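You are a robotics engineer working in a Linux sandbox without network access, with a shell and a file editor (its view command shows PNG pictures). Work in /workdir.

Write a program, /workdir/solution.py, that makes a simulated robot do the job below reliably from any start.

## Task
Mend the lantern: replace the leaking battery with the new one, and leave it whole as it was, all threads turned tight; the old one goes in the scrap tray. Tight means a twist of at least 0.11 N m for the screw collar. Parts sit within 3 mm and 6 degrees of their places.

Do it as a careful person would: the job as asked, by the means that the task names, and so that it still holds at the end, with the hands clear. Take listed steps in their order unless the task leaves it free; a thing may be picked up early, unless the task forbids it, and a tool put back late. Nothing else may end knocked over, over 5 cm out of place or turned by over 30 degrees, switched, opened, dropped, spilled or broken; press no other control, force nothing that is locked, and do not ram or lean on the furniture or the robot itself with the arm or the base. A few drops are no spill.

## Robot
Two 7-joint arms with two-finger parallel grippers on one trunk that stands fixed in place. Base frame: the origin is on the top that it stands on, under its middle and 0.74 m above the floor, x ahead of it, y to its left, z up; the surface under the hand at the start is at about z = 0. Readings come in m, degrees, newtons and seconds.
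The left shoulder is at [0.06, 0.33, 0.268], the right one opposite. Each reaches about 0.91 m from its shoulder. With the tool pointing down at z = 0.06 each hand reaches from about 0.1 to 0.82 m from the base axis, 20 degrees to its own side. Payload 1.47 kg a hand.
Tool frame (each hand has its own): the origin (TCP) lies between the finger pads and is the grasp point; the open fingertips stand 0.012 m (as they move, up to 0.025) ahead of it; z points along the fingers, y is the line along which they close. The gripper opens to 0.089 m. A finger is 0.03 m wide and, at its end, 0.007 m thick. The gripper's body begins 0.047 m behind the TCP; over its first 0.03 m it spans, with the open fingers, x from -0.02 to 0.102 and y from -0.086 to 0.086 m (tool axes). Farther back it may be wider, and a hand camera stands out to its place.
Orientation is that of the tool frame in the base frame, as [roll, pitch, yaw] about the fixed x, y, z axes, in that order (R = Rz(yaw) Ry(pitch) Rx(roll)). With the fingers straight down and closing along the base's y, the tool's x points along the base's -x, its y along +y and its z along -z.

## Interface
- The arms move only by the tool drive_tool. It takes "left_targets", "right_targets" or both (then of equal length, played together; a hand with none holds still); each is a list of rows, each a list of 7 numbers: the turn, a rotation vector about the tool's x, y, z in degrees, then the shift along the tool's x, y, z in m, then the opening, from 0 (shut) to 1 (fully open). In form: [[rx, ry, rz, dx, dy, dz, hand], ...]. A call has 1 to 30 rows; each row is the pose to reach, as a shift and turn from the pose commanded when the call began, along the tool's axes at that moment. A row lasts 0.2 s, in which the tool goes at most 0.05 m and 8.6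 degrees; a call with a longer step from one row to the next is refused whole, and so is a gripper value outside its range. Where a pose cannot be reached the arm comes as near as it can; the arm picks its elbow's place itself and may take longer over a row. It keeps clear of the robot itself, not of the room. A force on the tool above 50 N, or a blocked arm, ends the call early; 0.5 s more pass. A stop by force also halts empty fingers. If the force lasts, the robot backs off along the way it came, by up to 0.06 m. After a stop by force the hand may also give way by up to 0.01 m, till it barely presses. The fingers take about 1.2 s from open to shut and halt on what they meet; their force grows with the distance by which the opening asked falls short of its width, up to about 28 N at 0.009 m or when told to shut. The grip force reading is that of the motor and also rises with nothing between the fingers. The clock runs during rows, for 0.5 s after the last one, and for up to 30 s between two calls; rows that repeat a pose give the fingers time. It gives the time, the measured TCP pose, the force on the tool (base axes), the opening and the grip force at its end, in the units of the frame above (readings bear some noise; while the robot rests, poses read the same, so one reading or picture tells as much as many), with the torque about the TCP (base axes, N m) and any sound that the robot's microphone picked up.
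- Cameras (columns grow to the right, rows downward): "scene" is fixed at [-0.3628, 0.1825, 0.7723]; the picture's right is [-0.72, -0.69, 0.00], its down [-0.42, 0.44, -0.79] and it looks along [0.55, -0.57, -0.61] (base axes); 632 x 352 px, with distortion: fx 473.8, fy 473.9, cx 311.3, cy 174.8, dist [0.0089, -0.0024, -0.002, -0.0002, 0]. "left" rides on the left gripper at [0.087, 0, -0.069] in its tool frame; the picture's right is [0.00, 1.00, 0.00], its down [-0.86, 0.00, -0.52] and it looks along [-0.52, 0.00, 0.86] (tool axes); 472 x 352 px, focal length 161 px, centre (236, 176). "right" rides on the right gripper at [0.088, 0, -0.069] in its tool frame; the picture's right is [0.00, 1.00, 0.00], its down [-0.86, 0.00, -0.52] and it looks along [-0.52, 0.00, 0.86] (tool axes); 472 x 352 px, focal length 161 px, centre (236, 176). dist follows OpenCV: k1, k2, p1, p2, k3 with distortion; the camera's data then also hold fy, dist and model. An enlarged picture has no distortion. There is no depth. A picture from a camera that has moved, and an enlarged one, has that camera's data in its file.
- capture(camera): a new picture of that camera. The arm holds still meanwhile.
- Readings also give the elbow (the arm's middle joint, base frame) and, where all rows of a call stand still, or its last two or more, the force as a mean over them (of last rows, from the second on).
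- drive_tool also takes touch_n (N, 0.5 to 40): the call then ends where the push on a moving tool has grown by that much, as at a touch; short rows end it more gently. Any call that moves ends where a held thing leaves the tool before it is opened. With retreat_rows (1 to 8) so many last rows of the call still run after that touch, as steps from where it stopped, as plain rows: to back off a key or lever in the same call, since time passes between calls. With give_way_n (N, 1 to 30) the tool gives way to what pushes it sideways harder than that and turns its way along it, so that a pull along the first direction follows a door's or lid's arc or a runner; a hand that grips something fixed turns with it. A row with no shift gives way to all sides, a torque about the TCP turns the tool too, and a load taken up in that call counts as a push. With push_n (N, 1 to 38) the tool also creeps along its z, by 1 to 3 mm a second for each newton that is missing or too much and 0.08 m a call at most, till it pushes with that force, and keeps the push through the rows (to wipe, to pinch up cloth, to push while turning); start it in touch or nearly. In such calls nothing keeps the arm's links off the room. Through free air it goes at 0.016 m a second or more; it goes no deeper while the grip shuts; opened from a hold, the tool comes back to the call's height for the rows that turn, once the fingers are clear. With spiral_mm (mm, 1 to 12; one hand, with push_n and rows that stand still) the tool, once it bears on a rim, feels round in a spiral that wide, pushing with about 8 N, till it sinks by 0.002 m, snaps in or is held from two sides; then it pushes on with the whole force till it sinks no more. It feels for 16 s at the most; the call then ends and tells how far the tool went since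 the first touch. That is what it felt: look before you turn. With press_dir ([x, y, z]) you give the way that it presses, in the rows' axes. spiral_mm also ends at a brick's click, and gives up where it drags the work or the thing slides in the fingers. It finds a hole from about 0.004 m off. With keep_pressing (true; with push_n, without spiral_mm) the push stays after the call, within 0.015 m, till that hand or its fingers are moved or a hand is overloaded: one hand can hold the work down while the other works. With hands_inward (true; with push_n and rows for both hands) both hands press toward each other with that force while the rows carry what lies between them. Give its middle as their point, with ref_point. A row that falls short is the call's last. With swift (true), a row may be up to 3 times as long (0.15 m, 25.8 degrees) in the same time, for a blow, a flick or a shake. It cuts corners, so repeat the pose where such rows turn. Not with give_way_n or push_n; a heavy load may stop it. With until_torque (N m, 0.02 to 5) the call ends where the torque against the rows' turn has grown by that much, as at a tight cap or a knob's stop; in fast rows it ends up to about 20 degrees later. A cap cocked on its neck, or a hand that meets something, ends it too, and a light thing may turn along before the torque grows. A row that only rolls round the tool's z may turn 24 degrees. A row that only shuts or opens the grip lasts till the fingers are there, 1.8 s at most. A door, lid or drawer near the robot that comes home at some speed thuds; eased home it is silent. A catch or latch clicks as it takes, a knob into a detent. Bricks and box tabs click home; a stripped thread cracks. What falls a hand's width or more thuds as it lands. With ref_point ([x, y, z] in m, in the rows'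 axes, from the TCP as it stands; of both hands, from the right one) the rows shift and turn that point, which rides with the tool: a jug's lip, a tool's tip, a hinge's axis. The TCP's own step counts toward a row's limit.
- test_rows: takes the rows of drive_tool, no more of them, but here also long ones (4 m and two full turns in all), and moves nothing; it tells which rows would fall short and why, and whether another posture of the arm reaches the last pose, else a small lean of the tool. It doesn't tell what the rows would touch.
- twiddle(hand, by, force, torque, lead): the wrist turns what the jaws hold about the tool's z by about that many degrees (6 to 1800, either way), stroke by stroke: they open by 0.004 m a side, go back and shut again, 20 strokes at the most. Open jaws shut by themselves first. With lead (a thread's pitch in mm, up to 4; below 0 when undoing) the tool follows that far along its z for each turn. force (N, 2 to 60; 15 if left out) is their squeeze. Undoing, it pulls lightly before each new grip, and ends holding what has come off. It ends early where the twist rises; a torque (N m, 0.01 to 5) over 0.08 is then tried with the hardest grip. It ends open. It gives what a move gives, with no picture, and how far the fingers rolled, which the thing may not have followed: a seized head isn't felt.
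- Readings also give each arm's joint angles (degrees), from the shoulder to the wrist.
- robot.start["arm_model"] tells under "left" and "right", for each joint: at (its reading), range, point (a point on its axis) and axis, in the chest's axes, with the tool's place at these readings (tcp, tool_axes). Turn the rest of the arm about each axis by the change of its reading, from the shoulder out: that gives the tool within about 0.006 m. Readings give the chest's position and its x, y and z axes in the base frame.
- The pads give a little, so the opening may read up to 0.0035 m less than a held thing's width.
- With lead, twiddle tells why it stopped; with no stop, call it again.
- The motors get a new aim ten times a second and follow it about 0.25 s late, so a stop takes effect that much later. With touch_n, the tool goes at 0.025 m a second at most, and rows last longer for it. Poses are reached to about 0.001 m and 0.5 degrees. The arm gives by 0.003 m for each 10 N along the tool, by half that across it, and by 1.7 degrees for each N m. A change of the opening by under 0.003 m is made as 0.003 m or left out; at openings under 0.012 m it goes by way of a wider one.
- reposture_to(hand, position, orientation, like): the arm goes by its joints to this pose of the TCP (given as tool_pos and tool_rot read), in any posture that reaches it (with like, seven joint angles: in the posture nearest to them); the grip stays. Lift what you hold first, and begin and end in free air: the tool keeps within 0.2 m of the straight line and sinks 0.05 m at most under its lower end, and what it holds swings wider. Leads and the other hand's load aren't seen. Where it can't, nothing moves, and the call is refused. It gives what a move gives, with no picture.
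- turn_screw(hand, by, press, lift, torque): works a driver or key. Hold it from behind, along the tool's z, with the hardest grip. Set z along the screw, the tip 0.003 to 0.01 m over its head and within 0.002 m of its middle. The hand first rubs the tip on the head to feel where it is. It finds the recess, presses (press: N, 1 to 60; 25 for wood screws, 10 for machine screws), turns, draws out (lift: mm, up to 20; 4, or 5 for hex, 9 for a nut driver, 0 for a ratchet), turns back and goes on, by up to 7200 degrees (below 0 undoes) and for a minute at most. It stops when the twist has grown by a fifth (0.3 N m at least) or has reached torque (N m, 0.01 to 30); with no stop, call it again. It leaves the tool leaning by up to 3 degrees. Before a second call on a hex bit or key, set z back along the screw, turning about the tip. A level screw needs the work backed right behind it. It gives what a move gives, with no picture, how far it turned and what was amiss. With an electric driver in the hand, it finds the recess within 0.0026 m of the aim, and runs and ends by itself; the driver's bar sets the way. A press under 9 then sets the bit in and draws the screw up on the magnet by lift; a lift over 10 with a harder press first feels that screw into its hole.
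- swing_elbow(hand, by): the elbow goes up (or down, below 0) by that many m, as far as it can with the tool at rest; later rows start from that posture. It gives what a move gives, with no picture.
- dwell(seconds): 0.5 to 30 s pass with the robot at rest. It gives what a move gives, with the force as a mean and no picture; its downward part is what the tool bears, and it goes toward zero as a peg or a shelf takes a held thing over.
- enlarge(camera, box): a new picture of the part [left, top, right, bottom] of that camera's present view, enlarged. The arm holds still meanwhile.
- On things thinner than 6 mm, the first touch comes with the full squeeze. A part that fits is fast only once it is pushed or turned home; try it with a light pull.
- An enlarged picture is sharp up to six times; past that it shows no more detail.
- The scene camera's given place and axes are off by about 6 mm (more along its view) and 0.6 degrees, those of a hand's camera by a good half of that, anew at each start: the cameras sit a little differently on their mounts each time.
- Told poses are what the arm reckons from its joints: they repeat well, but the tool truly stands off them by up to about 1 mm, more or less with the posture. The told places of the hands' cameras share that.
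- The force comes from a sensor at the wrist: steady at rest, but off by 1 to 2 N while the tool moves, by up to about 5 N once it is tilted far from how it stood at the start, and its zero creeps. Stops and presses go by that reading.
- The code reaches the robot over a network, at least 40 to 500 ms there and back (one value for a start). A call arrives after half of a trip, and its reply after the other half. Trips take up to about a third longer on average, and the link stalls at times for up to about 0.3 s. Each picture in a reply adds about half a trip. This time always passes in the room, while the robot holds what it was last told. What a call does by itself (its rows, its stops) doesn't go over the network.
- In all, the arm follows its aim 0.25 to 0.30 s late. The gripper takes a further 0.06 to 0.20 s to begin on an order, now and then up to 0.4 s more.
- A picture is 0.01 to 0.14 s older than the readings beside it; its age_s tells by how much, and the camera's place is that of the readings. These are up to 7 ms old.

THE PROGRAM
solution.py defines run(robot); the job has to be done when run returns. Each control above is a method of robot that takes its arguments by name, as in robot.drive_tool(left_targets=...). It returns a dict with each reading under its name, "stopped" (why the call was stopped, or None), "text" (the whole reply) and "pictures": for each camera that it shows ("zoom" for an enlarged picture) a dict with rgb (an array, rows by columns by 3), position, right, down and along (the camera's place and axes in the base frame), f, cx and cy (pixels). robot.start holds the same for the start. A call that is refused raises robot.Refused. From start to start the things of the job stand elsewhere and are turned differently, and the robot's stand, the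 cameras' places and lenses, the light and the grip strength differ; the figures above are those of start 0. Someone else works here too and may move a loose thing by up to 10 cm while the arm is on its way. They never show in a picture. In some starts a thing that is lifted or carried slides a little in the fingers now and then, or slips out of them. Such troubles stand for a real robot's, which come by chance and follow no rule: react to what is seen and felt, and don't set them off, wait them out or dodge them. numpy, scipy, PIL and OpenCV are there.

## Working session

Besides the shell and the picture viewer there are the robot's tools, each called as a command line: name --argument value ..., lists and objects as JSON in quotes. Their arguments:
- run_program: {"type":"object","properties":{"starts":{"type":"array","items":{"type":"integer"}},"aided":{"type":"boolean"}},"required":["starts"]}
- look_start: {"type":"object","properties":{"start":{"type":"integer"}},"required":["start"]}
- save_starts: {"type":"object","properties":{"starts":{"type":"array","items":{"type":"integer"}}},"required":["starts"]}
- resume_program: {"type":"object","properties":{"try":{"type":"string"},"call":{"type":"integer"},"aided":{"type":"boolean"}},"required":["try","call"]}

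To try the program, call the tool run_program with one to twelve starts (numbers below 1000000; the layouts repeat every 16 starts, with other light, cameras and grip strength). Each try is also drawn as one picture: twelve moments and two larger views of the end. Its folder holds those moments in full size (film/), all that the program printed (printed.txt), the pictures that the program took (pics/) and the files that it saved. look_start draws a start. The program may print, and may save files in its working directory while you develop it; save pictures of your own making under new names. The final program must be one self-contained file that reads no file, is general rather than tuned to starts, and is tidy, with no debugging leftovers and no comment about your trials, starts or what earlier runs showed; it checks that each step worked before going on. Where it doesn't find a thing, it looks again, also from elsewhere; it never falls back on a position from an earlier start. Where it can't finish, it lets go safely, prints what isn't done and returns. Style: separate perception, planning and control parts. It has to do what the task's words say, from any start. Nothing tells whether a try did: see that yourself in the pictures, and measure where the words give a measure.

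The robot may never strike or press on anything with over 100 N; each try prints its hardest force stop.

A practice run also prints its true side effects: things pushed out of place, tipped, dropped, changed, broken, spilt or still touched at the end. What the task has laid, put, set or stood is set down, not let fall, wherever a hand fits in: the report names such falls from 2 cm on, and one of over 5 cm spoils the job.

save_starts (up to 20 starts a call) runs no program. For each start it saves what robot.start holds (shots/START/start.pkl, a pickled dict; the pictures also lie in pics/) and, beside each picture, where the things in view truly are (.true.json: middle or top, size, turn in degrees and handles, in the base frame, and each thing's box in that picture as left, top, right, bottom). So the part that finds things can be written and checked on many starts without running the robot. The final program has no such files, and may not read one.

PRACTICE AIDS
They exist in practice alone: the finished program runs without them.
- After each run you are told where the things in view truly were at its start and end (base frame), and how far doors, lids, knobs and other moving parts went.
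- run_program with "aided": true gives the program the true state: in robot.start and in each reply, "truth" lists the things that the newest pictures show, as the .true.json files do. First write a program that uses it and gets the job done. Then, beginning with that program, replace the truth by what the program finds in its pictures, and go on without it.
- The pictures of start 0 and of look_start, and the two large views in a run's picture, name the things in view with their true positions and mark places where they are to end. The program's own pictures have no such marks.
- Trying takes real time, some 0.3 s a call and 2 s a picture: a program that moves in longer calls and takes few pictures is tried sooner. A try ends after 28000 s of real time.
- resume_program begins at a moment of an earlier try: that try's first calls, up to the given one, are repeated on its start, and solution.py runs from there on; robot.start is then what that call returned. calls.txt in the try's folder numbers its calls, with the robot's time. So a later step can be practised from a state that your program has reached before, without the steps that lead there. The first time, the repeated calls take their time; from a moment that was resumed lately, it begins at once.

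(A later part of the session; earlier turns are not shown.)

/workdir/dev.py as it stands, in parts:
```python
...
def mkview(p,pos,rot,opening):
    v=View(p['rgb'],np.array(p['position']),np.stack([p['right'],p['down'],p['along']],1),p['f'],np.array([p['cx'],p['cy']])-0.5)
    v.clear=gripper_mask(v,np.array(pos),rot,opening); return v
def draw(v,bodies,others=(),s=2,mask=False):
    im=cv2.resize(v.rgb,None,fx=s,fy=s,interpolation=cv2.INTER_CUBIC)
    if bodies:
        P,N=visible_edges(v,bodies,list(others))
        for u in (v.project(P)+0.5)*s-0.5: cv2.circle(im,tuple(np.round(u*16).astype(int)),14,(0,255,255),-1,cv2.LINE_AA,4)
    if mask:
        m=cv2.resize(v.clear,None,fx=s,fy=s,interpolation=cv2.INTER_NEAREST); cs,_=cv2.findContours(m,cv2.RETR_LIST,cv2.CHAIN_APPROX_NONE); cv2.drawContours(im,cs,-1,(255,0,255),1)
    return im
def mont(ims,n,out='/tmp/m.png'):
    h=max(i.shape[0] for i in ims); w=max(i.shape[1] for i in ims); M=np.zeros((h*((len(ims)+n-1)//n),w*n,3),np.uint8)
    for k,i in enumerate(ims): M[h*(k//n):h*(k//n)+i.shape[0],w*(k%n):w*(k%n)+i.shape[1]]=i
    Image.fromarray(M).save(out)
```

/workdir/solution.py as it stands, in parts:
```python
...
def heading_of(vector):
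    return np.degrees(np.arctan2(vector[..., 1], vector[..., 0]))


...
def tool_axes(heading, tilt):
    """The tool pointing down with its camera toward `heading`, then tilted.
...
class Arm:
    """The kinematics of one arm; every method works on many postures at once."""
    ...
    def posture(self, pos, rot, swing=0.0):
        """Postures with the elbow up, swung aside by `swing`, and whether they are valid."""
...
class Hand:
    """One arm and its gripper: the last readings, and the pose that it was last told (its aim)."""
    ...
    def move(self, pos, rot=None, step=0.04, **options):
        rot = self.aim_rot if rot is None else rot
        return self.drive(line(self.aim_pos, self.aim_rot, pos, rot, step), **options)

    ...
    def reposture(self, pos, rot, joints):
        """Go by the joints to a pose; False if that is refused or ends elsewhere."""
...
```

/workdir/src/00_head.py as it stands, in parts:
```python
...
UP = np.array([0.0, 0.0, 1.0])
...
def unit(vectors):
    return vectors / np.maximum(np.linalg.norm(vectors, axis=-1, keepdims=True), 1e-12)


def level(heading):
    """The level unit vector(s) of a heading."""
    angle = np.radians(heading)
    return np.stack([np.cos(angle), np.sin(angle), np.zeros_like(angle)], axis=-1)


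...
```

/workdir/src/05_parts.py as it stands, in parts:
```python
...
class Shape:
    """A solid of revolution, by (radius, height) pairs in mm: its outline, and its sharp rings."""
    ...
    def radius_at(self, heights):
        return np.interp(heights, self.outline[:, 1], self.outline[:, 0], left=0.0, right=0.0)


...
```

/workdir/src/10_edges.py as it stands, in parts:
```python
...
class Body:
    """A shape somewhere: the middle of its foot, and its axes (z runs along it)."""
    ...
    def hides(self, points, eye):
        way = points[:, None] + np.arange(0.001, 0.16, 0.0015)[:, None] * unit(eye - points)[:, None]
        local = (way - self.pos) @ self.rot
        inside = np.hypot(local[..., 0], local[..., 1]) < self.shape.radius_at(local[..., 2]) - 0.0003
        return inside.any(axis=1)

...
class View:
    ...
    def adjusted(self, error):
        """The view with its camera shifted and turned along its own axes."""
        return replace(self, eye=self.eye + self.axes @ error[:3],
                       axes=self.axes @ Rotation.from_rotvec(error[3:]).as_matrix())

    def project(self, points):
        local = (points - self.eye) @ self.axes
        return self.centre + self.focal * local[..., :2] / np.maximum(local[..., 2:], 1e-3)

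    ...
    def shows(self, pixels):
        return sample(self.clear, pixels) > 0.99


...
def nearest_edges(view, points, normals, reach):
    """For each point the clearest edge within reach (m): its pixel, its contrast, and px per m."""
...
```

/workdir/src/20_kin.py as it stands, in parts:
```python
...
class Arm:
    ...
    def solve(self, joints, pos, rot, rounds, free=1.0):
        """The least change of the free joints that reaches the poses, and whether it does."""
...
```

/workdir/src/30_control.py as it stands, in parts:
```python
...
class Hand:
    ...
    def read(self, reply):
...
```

```bash
cd /workdir && cat > bundle.py <<'EOF'
exec(open('dev.py').read())
from scipy.sparse import lil_matrix
def bundle(recs,shapes,fixed={},reaches=(0.006,0.004,0.003,0.002,0.0015,0.001,0.001),errs=None,sig=0.002,possig=0.0005):
    """recs: (start, view, [(shapename,key,pos,rot)], [other bodies])"""
    starts=sorted({r[0] for r in recs}); keys={}
    for r in recs:
        for n,k,p,R in r[2]: keys.setdefault((r[0],k),len(keys))
    off={};o=0
    for n,s in shapes.items(): off[n]=o; o+=s.rings.size
    x0=np.concatenate([np.concatenate([s.rings.ravel() for s in shapes.values()]),np.zeros(6*len(starts)+3*len(keys))])
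    sg=np.concatenate([np.full(o,sig),np.tile([.004]*3+[.006]*3,len(starts)),np.concatenate([[possig,possig,possig if k.startswith('held') else 1e-4] for _,k in keys])])
    for (n,i,j),s in fixed.items(): sg[off[n]+2*i+j]=s
    x=x0.copy(); oc=o; ok=o+6*len(starts)
    if errs:
        for i,s in enumerate(starts): x[oc+6*i:oc+6*i+6]=errs.get(s,np.zeros(6))
    for it,reach in enumerate(reaches):
        M=[]
        for st,v,bs,others in recs:
            ci=oc+6*starts.index(st); va=v.adjusted(x[ci:ci+6])
            B=[Body(shapes[n],p+x[ok+3*keys[st,k]:][:3],R) for n,k,p,R in bs]
            for (n,k,p,R),b in zip(bs,B):
                for i in range(len(b.shape.rings)):
                    ri=off[n]+2*i; r,z=x[ri:ri+2]; a=np.linspace(0,360,int(12+r/0.0006),endpoint=False); D=level(a)@R.T
                    P=b.pos+r*D+z*R[:,2]; r0=max(0,b.shape.radius_at(z)-r)*0
                    u=va.project(P); seen=va.shows(u)&~np.any([c.hides(P+0.0005*D+0.0005*unit(va.eye-P),va.eye) for c in B+others],axis=0)
                    if seen.sum()<3: continue
                    N=unit(va.project(P+1e-4*level(a+90)@R.T)-u)[:,::-1]*[1,-1]
                    f,w,sc=nearest_edges(va,P[seen],N[seen],reach)
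                    M.append((v,ci,ok+3*keys[st,k],ri,p,D[seen],R[:,2],N[seen],f,w*np.minimum(1,sc/2000),sc,(n,i),w))
        def res(m,x):
            v,ci,ki,ri,p,D,ax,N,f,w,sc=m[:11]
            return np.sum((v.adjusted(x[ci:ci+6]).project(p+x[ki:ki+3]+x[ri]*D+x[ri+1]*ax)-f)*N,1)/sc
        for _ in range(4):
            H=np.diag(1/sg**2); g=(x-x0)/sg**2
            for m in M:
                idx=np.r_[m[1]:m[1]+6,m[2]:m[2]+3,m[3]:m[3]+2]; r=res(m,x); J=[]
                for j in idx: y=x.copy(); y[j]+=1e-6; J.append((res(m,y)-r)/1e-6)
                J=np.array(J).T; s=0.2*reach; w=m[9]**2/(1+(r/s)**2)/s**2*0.3
                H[np.ix_(idx,idx)]+=J.T@(J*w[:,None]); g[idx]+=J.T@(w*r)
            x=x-np.linalg.solve(H,g)
    sd=np.sqrt(np.diag(np.linalg.inv(H)))
    for n,s in shapes.items():
        s.rings=x[off[n]:off[n]+s.rings.size].reshape(-1,2).copy()
        for i,(r,z) in enumerate(s.rings):
            mm=[m for m in M if m[11]==(n,i)]
            if mm:
                rr=np.concatenate([res(m,x) for m in mm]); w=np.concatenate([m[12] for m in mm])
                print('%-7s %d r %.2f z %.2f (sd %.2f %.2f) n %d contrast %.2f mad %.2f support %.2f'%(n,i,r*1e3,z*1e3,sd[off[n]+2*i]*1e3,sd[off[n]+2*i+1]*1e3,len(rr),np.median(w),np.median(abs(rr))*1e3,np.mean((w>0.2)&(abs(rr)<0.0006))))
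    E={s:x[oc+6*i:oc+6*i+6] for i,s in enumerate(starts)}; K={k:x[ok+3*i:ok+3*i+3] for k,i in keys.items()}
    return E,K
EOF
cat > t3.py <<'EOF'
exec(open('bundle.py').read())
I=np.eye(3)
S=dict(base=Shape([(51,0),(51,5),(30,10),(29,43),(25.5,43),(25.5,52)],[(51,4),(30,12),(25.5,52),(17.5,52),(25.5,43)]),
 collar=Shape([(29.5,0),(29.5,28)],[(29.5,0),(29.5,28),(25,28)]),
 hood=Shape([(24,0),(24,55),(29.5,55),(29.5,65),(22,73),(7.5,79),(7.5,85),(6,87)],[(29.5,55),(29.5,66),(7.8,79),(5.8,87)]),
 cell=Shape([(16.5,0),(16.5,59.5)],[(16.5,0),(16.5,48),(15.3,59.5),(3,60)]),
 lamp=Shape([(25.5,0),(25.5,11),(20.5,11),(20.5,27),(8,35),(8,56),(6,59)],[(25.5,3),(25.5,11),(20.5,28),(8,35),(6,59)]))
recs=[]
for s in (0,3,11,13):
    L=pickle.load(open(f'runs/011_start{s}/log.pkl','rb'))
    for e in L:
        if e['tag'] not in('lantern','bat'): continue
        v=mkview(e['pic'],e['pos'],e['rot'],e['opening']); T=e['truth']; bs=[]
        if e['tag']=='lantern':
            c=np.array(T['lantern base']['centre'])*[1,1,0]; bs=[('base','L',c,I),('collar','L',c+0.043*UP,I),('hood','L',c+0.063*UP,I)]
        if 'new battery' in T: bs.append(('cell','B',np.array(T['new battery']['centre'])*[1,1,0],I))
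        recs.append((s,v,bs,[]))
def r9(n):
    p,pos,rot,t=pickle.load(open(f'runs/009_start7/{n}.pkl','rb')); return mkview(p,pos,Rotation.from_euler('xyz',rot,degrees=True).as_matrix(),0.0888 if n in 'a3 b0 b1 b4 f2' else 0.06)
c=np.array([.32,.479,0]); bb=('base','L',c,I); nb=('cell','B',np.array([.241,.348,0]),I); pl=('lamp','P',np.array([.339,.37,0]),I)
recs+=[(7,r9('b0'),[bb,('lamp','L',c+0.052*UP,I),nb],[]),(7,r9('b1'),[bb,('lamp','L',c+0.052*UP,I),nb],[]),(7,r9('c0'),[bb,('cell','O',c+0.0085*UP,I)],[]),(7,r9('d0'),[bb],[]),(7,r9('c3'),[bb,nb,pl],[]),(7,r9('b4'),[bb,nb,pl,('cell','O',c+0.0085*UP,I)],[]),
 (7,r9('f2'),[bb,('collar','L',c+0.046*UP,I),('hood','L',c+0.063*UP,I)],[])]
E,K=bundle(recs,S,{('hood',3,1):0.0002,('base',0,0):0.0002,('hood',0,1):0.0005})
for s in E: print(s,E[s]*1e3)
ims=[]
for i in (0,4,-7,-5):
    st,v,bs,_=recs[i]; ims.append(draw(v.adjusted(E[st]),[Body(S[n],p+K[st,k],R) for n,k,p,R in bs]))
mont(ims,2)
EOF
python3 t3.py
```

```text
base    0 r 50.91 z 4.04 (sd 0.05 0.28) n 1193 contrast 0.78 mad 0.19 support 0.92
base    1 r 30.30 z 13.01 (sd 0.12 0.73) n 574 contrast 0.23 mad 0.65 support 0.29
base    2 r 25.35 z 50.74 (sd 0.07 0.30) n 247 contrast 0.72 mad 0.19 support 0.87
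base    3 r 18.33 z 50.75 (sd 0.08 0.33) n 136 contrast 0.75 mad 0.16 support 0.89
collar  0 r 29.48 z 0.05 (sd 0.11 0.45) n 384 contrast 0.46 mad 0.20 support 0.79
collar  1 r 27.00 z 34.17 (sd 0.07 0.26) n 417 contrast 0.63 mad 0.61 support 0.37
collar  2 r 23.77 z 27.12 (sd 0.07 0.28) n 322 contrast 0.78 mad 0.10 support 0.94
hood    0 r 28.49 z 54.99 (sd 0.29 0.47) n 218 contrast 0.06 mad 0.77 support 0.14
hood    1 r 29.23 z 69.81 (sd 0.06 0.21) n 780 contrast 0.66 mad 0.17 support 0.85
hood    2 r 7.95 z 79.81 (sd 0.09 0.25) n 215 contrast 0.64 mad 0.10 support 0.86
hood    3 r 7.24 z 87.12 (sd 0.12 0.18) n 312 contrast 0.27 mad 0.59 support 0.41
cell    0 r 16.31 z -0.22 (sd 0.10 0.28) n 302 contrast 0.72 mad 0.19 support 0.83
cell    1 r 16.41 z 45.02 (sd 0.08 0.24) n 350 contrast 0.64 mad 0.26 support 0.74
cell    2 r 14.89 z 57.99 (sd 0.30 0.35) n 128 contrast 0.72 mad 0.15 support 0.82
cell    3 r 3.66 z 59.27 (sd 0.06 0.22) n 306 contrast 0.71 mad 0.22 support 0.72
lamp    0 r 25.25 z 2.78 (sd 0.18 0.33) n 109 contrast 0.79 mad 0.39 support 0.71
lamp    1 r 25.30 z 10.28 (sd 0.13 0.38) n 147 contrast 0.68 mad 0.33 support 0.64
lamp    2 r 20.06 z 29.22 (sd 0.10 0.24) n 156 contrast 0.77 mad 0.24 support 0.70
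lamp    3 r 8.35 z 34.28 (sd 0.27 0.36) n 64 contrast 0.60 mad 0.52 support 0.52
lamp    4 r 5.94 z 57.99 (sd 0.18 0.30) n 76 contrast 0.70 mad 0.24 support 0.71
0 [-2.2034  4.309  -1.0603  4.0544 -1.8106 -0.5473]
3 [-1.5697 -1.7819  3.6209  4.3624 -0.6027  0.7948]
7 [-1.3273 -2.2059  3.2876 -1.3257  1.6592  1.2296]
11 [-1.119  -4.5598 -5.5141  1.4404 -0.5854  0.3605]
13 [-0.5148  0.6399  4.376   0.3722  1.0408  0.2506]
```

View /tmp/m.png

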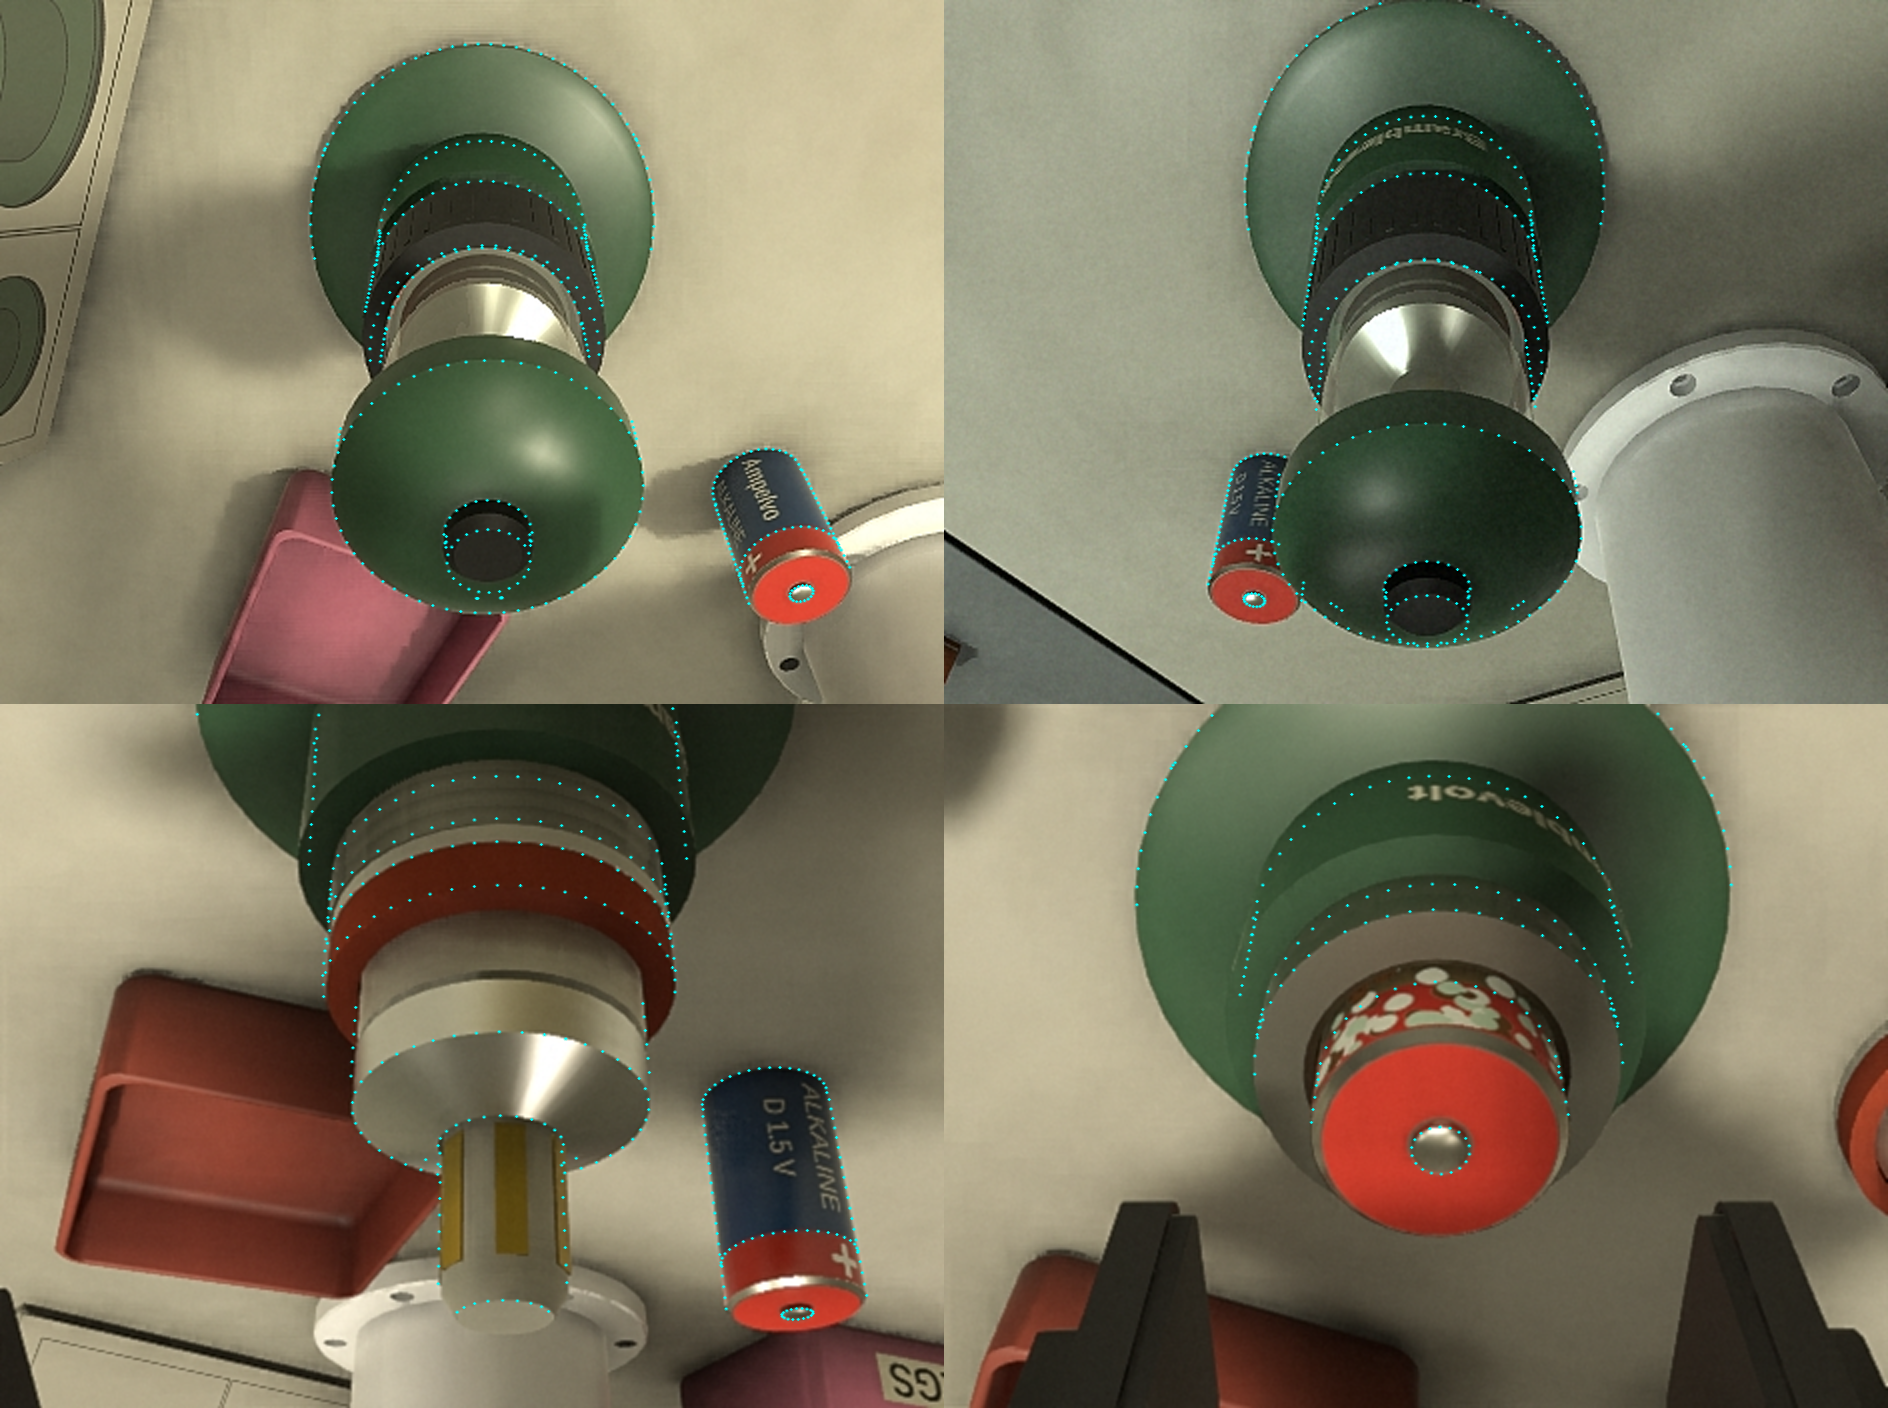

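```bash
cd /workdir && python3 - <<'EOF'
import re
s=open('t3.py').read()
a=s.index("S=dict("); b=s.index("recs=[]")
s=s[:a]+'''S=dict(base=Shape([(51,0),(51,4),(30.4,9),(30.4,36),(25.4,39),(25.4,51)],[(51,4),(30.5,9),(30.5,36),(25.4,39.5),(25.4,51.5),(18.3,51.5)]),
 collar=Shape([(29.5,0),(29.5,25),(24,27)],[(29.5,0),(29.5,25),(23.8,27.5)]),
 hood=Shape([(23.5,0),(23.5,61),(29.3,61),(29.3,69.8),(20,75),(8,79.5),(8,83),(6,86.5)],[(29.4,61),(29.3,70),(8,80),(8,83.5),(6,87)]),
 cell=Shape([(16.4,0),(16.4,57),(15,58)],[(16.4,0),(16.4,45),(15,58.8),(3.7,59.5)]),
 lamp=Shape([(25.3,0),(25.3,10),(19.5,10),(19.5,22),(20.2,22),(20.2,29),(8,34.5),(8,54),(6,58)],[(25.3,3),(19.5,11),(20.2,22),(20.2,29),(8,35),(6,58.5)]))
'''+s[b:]
s=s.replace("E,K=bundle(recs,S,{('hood',3,1):0.0002,('base',0,0):0.0002,('hood',0,1):0.0005})","E0={0:[-2.2,4.3,-1.06,4.05,-1.8,-.5],3:[-1.57,-1.78,3.6,4.36,-.6,.8],7:[-1.3,-2.2,3.3,-1.3,1.66,1.2],11:[-1.1,-4.56,-5.5,1.44,-.6,.36],13:[-.5,.64,4.4,.37,1,.25]}\nE,K=bundle(recs,S,{('hood',4,1):0.0002,('base',0,0):0.0002,('base',4,1):0.0002},reaches=(.002,.0015,.001,.001,.001),errs={k:np.array(v)/1e3 for k,v in E0.items()})")
s=s.replace("(0,4,-7,-5)","(5,-4,-7,-5)")
open('t3.py','w').write(s)
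EOF
python3 t3.py
```

```text
base    0 r 50.99 z 4.87 (sd 0.05 0.21) n 1206 contrast 0.78 mad 0.19 support 0.92
base    1 r 30.82 z 8.00 (sd 0.08 0.36) n 560 contrast 0.61 mad 0.16 support 0.86
base    2 r 30.78 z 39.82 (sd 0.06 0.22) n 705 contrast 0.41 mad 0.21 support 0.65
base    3 r 25.43 z 40.27 (sd 0.13 0.32) n 160 contrast 0.55 mad 0.15 support 0.76
base    4 r 25.35 z 51.59 (sd 0.06 0.16) n 253 contrast 0.72 mad 0.18 support 0.93
base    5 r 18.34 z 51.71 (sd 0.08 0.26) n 137 contrast 0.75 mad 0.16 support 0.88
collar  0 r 29.44 z 0.61 (sd 0.11 0.43) n 382 contrast 0.46 mad 0.16 support 0.80
collar  1 r 29.26 z 28.24 (sd 0.05 0.21) n 488 contrast 0.47 mad 0.15 support 0.79
collar  2 r 23.74 z 27.90 (sd 0.06 0.25) n 342 contrast 0.77 mad 0.10 support 0.90
hood    0 r 29.22 z 61.95 (sd 0.07 0.22) n 376 contrast 0.76 mad 0.10 support 0.89
hood    1 r 29.26 z 70.96 (sd 0.05 0.17) n 780 contrast 0.66 mad 0.15 support 0.85
hood    2 r 7.93 z 80.95 (sd 0.09 0.22) n 209 contrast 0.65 mad 0.10 support 0.89
hood    3 r 7.97 z 84.81 (sd 0.06 0.18) n 325 contrast 0.54 mad 0.15 support 0.89
hood    4 r 5.93 z 86.89 (sd 0.08 0.16) n 273 contrast 0.46 mad 0.15 support 0.78
cell    0 r 16.35 z 0.72 (sd 0.09 0.25) n 318 contrast 0.72 mad 0.18 support 0.80
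cell    1 r 16.41 z 45.97 (sd 0.08 0.21) n 350 contrast 0.64 mad 0.27 support 0.78
cell    2 r 14.96 z 59.05 (sd 0.04 0.18) n 581 contrast 0.75 mad 0.15 support 0.84
cell    3 r 3.67 z 60.30 (sd 0.06 0.19) n 306 contrast 0.71 mad 0.22 support 0.74
lamp    0 r 25.37 z 3.36 (sd 0.17 0.30) n 113 contrast 0.78 mad 0.35 support 0.67
lamp    1 r 20.60 z 11.01 (sd 0.17 0.35) n 104 contrast 0.72 mad 0.24 support 0.84
lamp    2 r 20.21 z 21.93 (sd 0.18 0.28) n 97 contrast 0.70 mad 0.65 support 0.49
lamp    3 r 20.14 z 29.88 (sd 0.10 0.18) n 158 contrast 0.77 mad 0.25 support 0.74
lamp    4 r 8.33 z 34.90 (sd 0.30 0.34) n 64 contrast 0.59 mad 0.60 support 0.50
lamp    5 r 6.04 z 58.77 (sd 0.19 0.23) n 88 contrast 0.67 mad 0.24 support 0.70
0 [-1.8772  5.3704 -1.9031  5.4417 -4.1364  1.9131]
3 [-1.6254 -0.8504  2.8196  4.4712 -0.296   0.5239]
7 [-1.3803 -1.754   2.3477 -1.81    1.8499  1.2095]
11 [-0.9277 -3.465  -6.4742  2.3939 -1.6901  0.965 ]
13 [-0.5409  1.6585  3.4644  0.8202  1.2499  0.1903]
```

View /tmp/m.png

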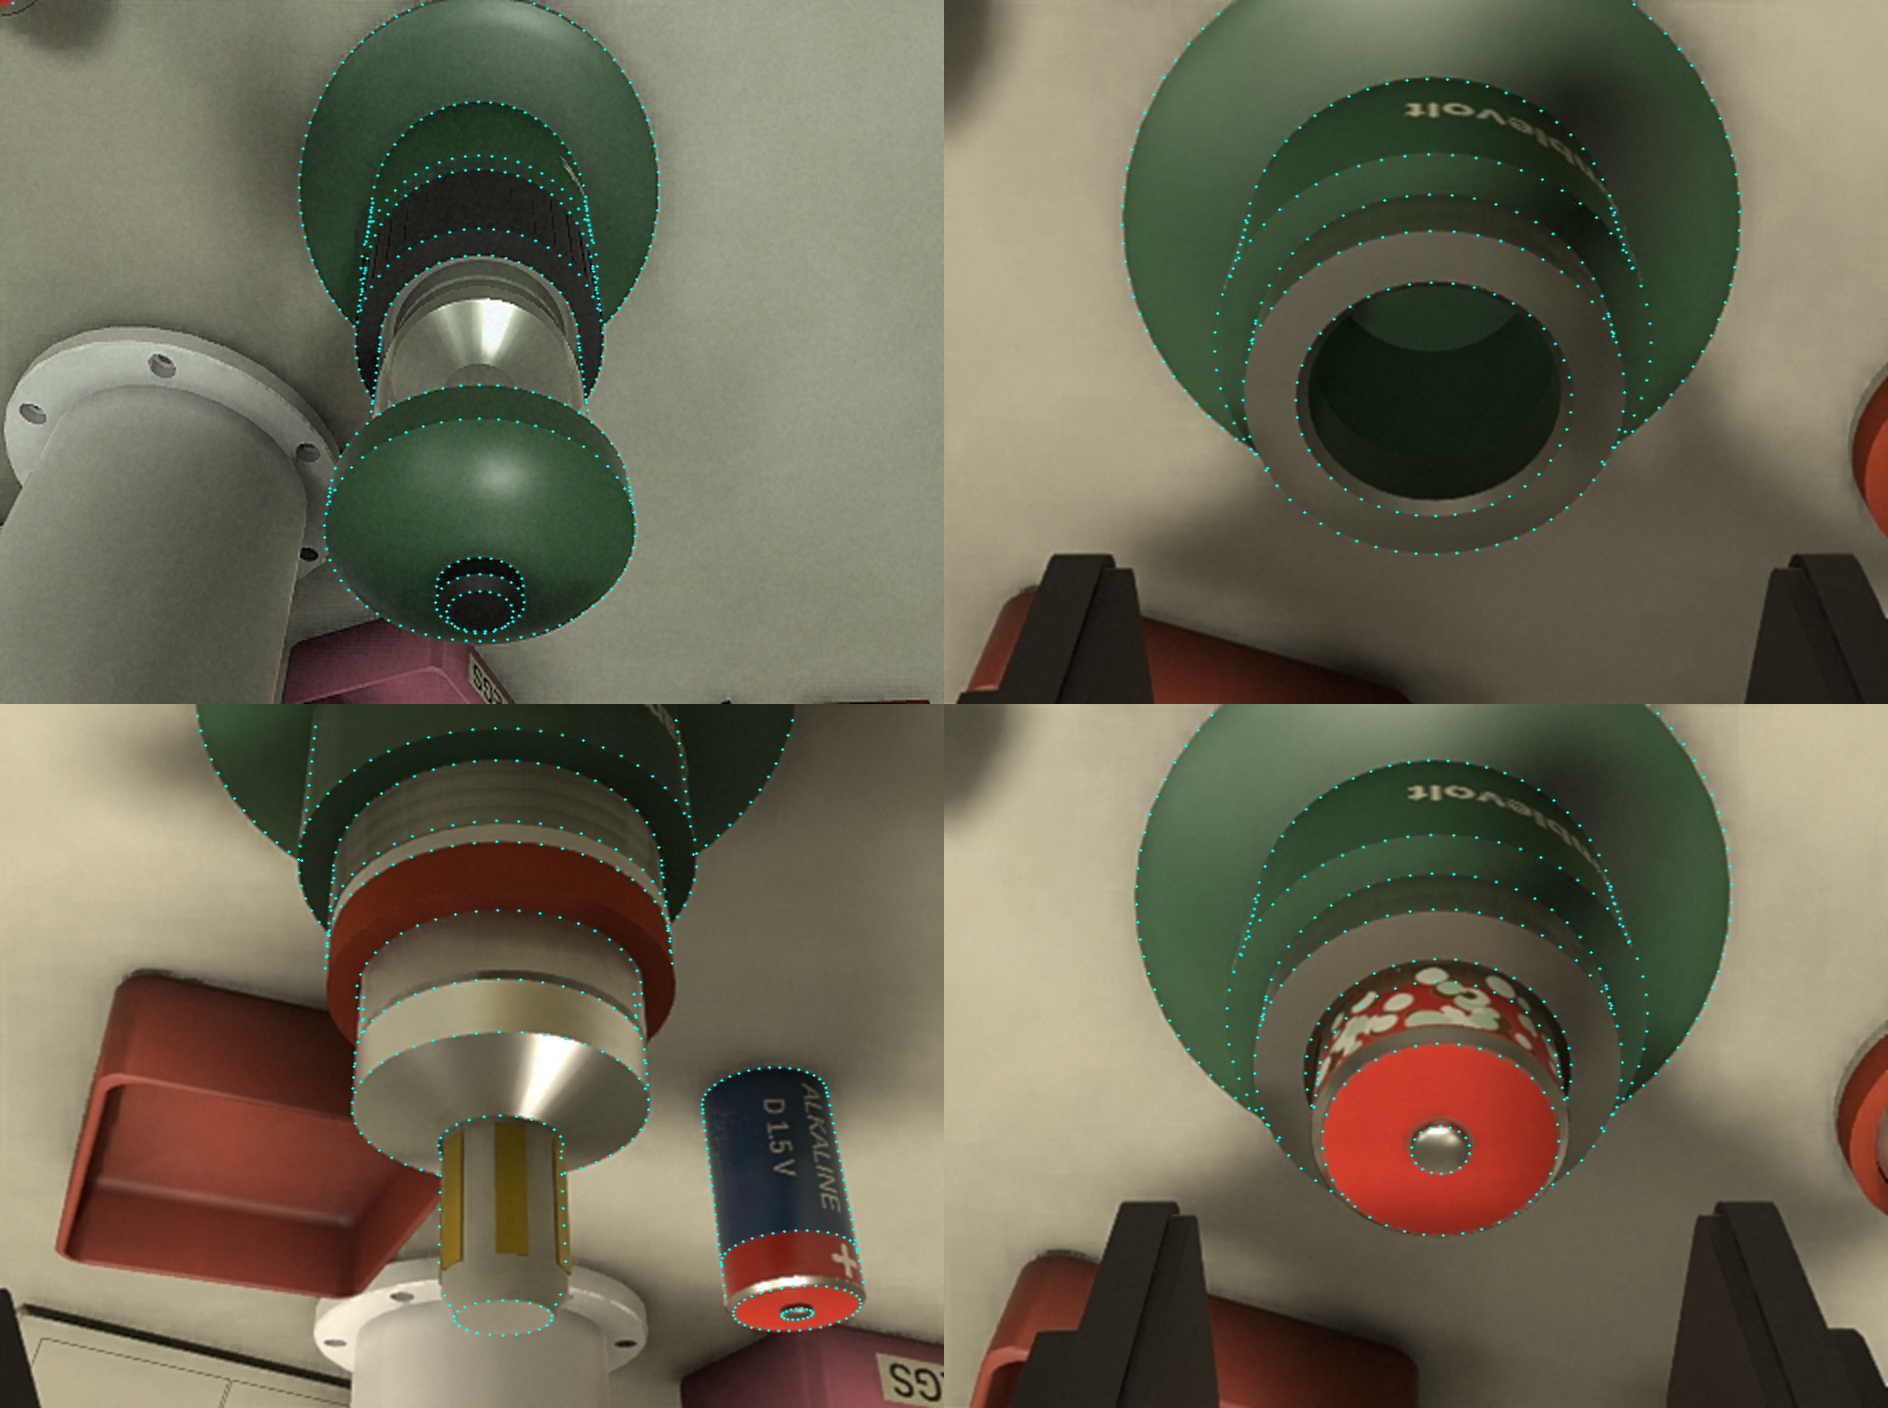

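```bash
cd /workdir && python3 - <<'EOF'
s=open('src/05_parts.py').read()
a=s.index("BASE = ")
s=s[:a]+'''BASE = Shape([(51, 0), (51, 5), (30.8, 8), (30.8, 40), (25.4, 40), (25.4, 52)],
             [(51, 5), (30.8, 8), (30.8, 40), (25.4, 40), (25.4, 52), (18.3, 52)])
CELL = Shape([(16.4, 0), (16.4, 58), (15, 59)], [(16.4, 0.5), (16.4, 46), (15, 59), (3.7, 60.3)])
LAMP = Shape([(25.4, 0), (25.4, 11), (19.8, 11), (19.8, 22), (20.2, 22), (20.2, 30), (8, 35), (8, 55), (6, 59)],
             [(25.4, 3), (25.4, 11), (20.2, 11), (20.2, 30), (6, 59)])
COLLAR = Shape([(29.4, 0), (29.4, 28)], [(29.4, 0), (29.4, 28), (23.7, 28)])
HOOD = Shape([(23.5, 0), (23.5, 62), (29.3, 62), (29.3, 71), (8, 81), (8, 85), (6, 87)],
             [(29.3, 62), (29.3, 71), (8, 81), (8, 85), (6, 87)])
'''
open('src/05_parts.py','w').write(s)
EOF
cat > exp.py <<'EOF'
import pickle
np.set_printoptions(precision=4,suppress=True,linewidth=200)
def things(r):
    t=r.get('truth'); t=t['things'] if isinstance(t,dict) else t
    return {x['name']:x for x in t or []}
def run(robot):
    T={}; LOG=[]
    for k,x in things(robot.start).items(): T[k]=np.array(x.get('centre',x.get('top')))
    ys=[v[1] for k,v in T.items() if 'lantern' in k or 'tray' in k or 'batt' in k]
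    side='left' if np.mean(ys)>0 else 'right'; other='right' if side=='left' else 'left'
    for sd in (other,side):
        h=Hand(robot,sd); A=Arm(robot.start,sd); h.move(np.array([*h.pos[:2],0.36]))
        p=A.foot+0.36*level(0)+0.34*UP; R=tool_axes(0,10); q,ok=A.posture(p[None],R[None]); h.reposture(p,R,q[0])
    def snap(tag,at=None,size=0.1):
        if at is None: r=robot.capture(camera=side); p=r['pictures'][side]
        else:
            al=np.array([-.517,0,.856]); Rm=h.rot; v=at-(h.pos+Rm@[0.087,0,-0.069]); z=v@Rm@al
            u=236+161*(v@Rm[:,1])/z; w=176+161*(v@Rm@np.cross(al,[0,1,0]))/z; s=161*size/z/2
            r=robot.enlarge(camera=side,box=[int(max(0,u-s)),int(max(0,w-s)),int(min(472,u+s)),int(min(352,w+s))]); p=r['pictures']['zoom']
        tt=things(r)
        for k,x in tt.items():
            c=np.array(x.get('centre',x.get('top')))
            if k in T and np.linalg.norm((c-T[k])[:2])>0.004 and 'peg' not in k: print('MOVED',tag,k,T[k],c)
            T[k]=c
        LOG.append(dict(tag=tag,pic=p,pos=h.pos,rot=h.rot,opening=h.opening,joints=h.joints,truth=tt))
    for a in (0,25,50,75,100):
        a=a*A.outward; p=A.foot+0.36*level(a)+0.34*UP; R=tool_axes(a,10)
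        for k in (-1,1): h.move(p+k*0.015*level(a+90*A.outward),R); snap('survey')
    def goto(c,z,tilt,d):
        a=heading_of(c-A.foot)+d; p=np.array([c[0],c[1],z]); R=tool_axes(a,tilt); q,ok=A.posture(p[None],R[None])
        r=h.reposture(p,R,q[0])
        if not r: print('fail',d)
    L=T['lantern hood']*[1,1,0]; tl=-24 if np.linalg.norm(L-A.foot)<0.22 else -12
    goto(L,0.30,tl,0)
    for d,z in ((-70,0.24),(0,0.19),(70,0.24)):
        goto(L,z,tl,d); snap('lantern',L+0.07*UP,0.19)
    pickle.dump(dict(log=LOG,side=side,T=T,scene=robot.start['pictures']['scene']),open('log.pkl','wb'))
EOF
cat src/00* src/20* src/30* exp.py > solution.py
```

```text
(no output)
```

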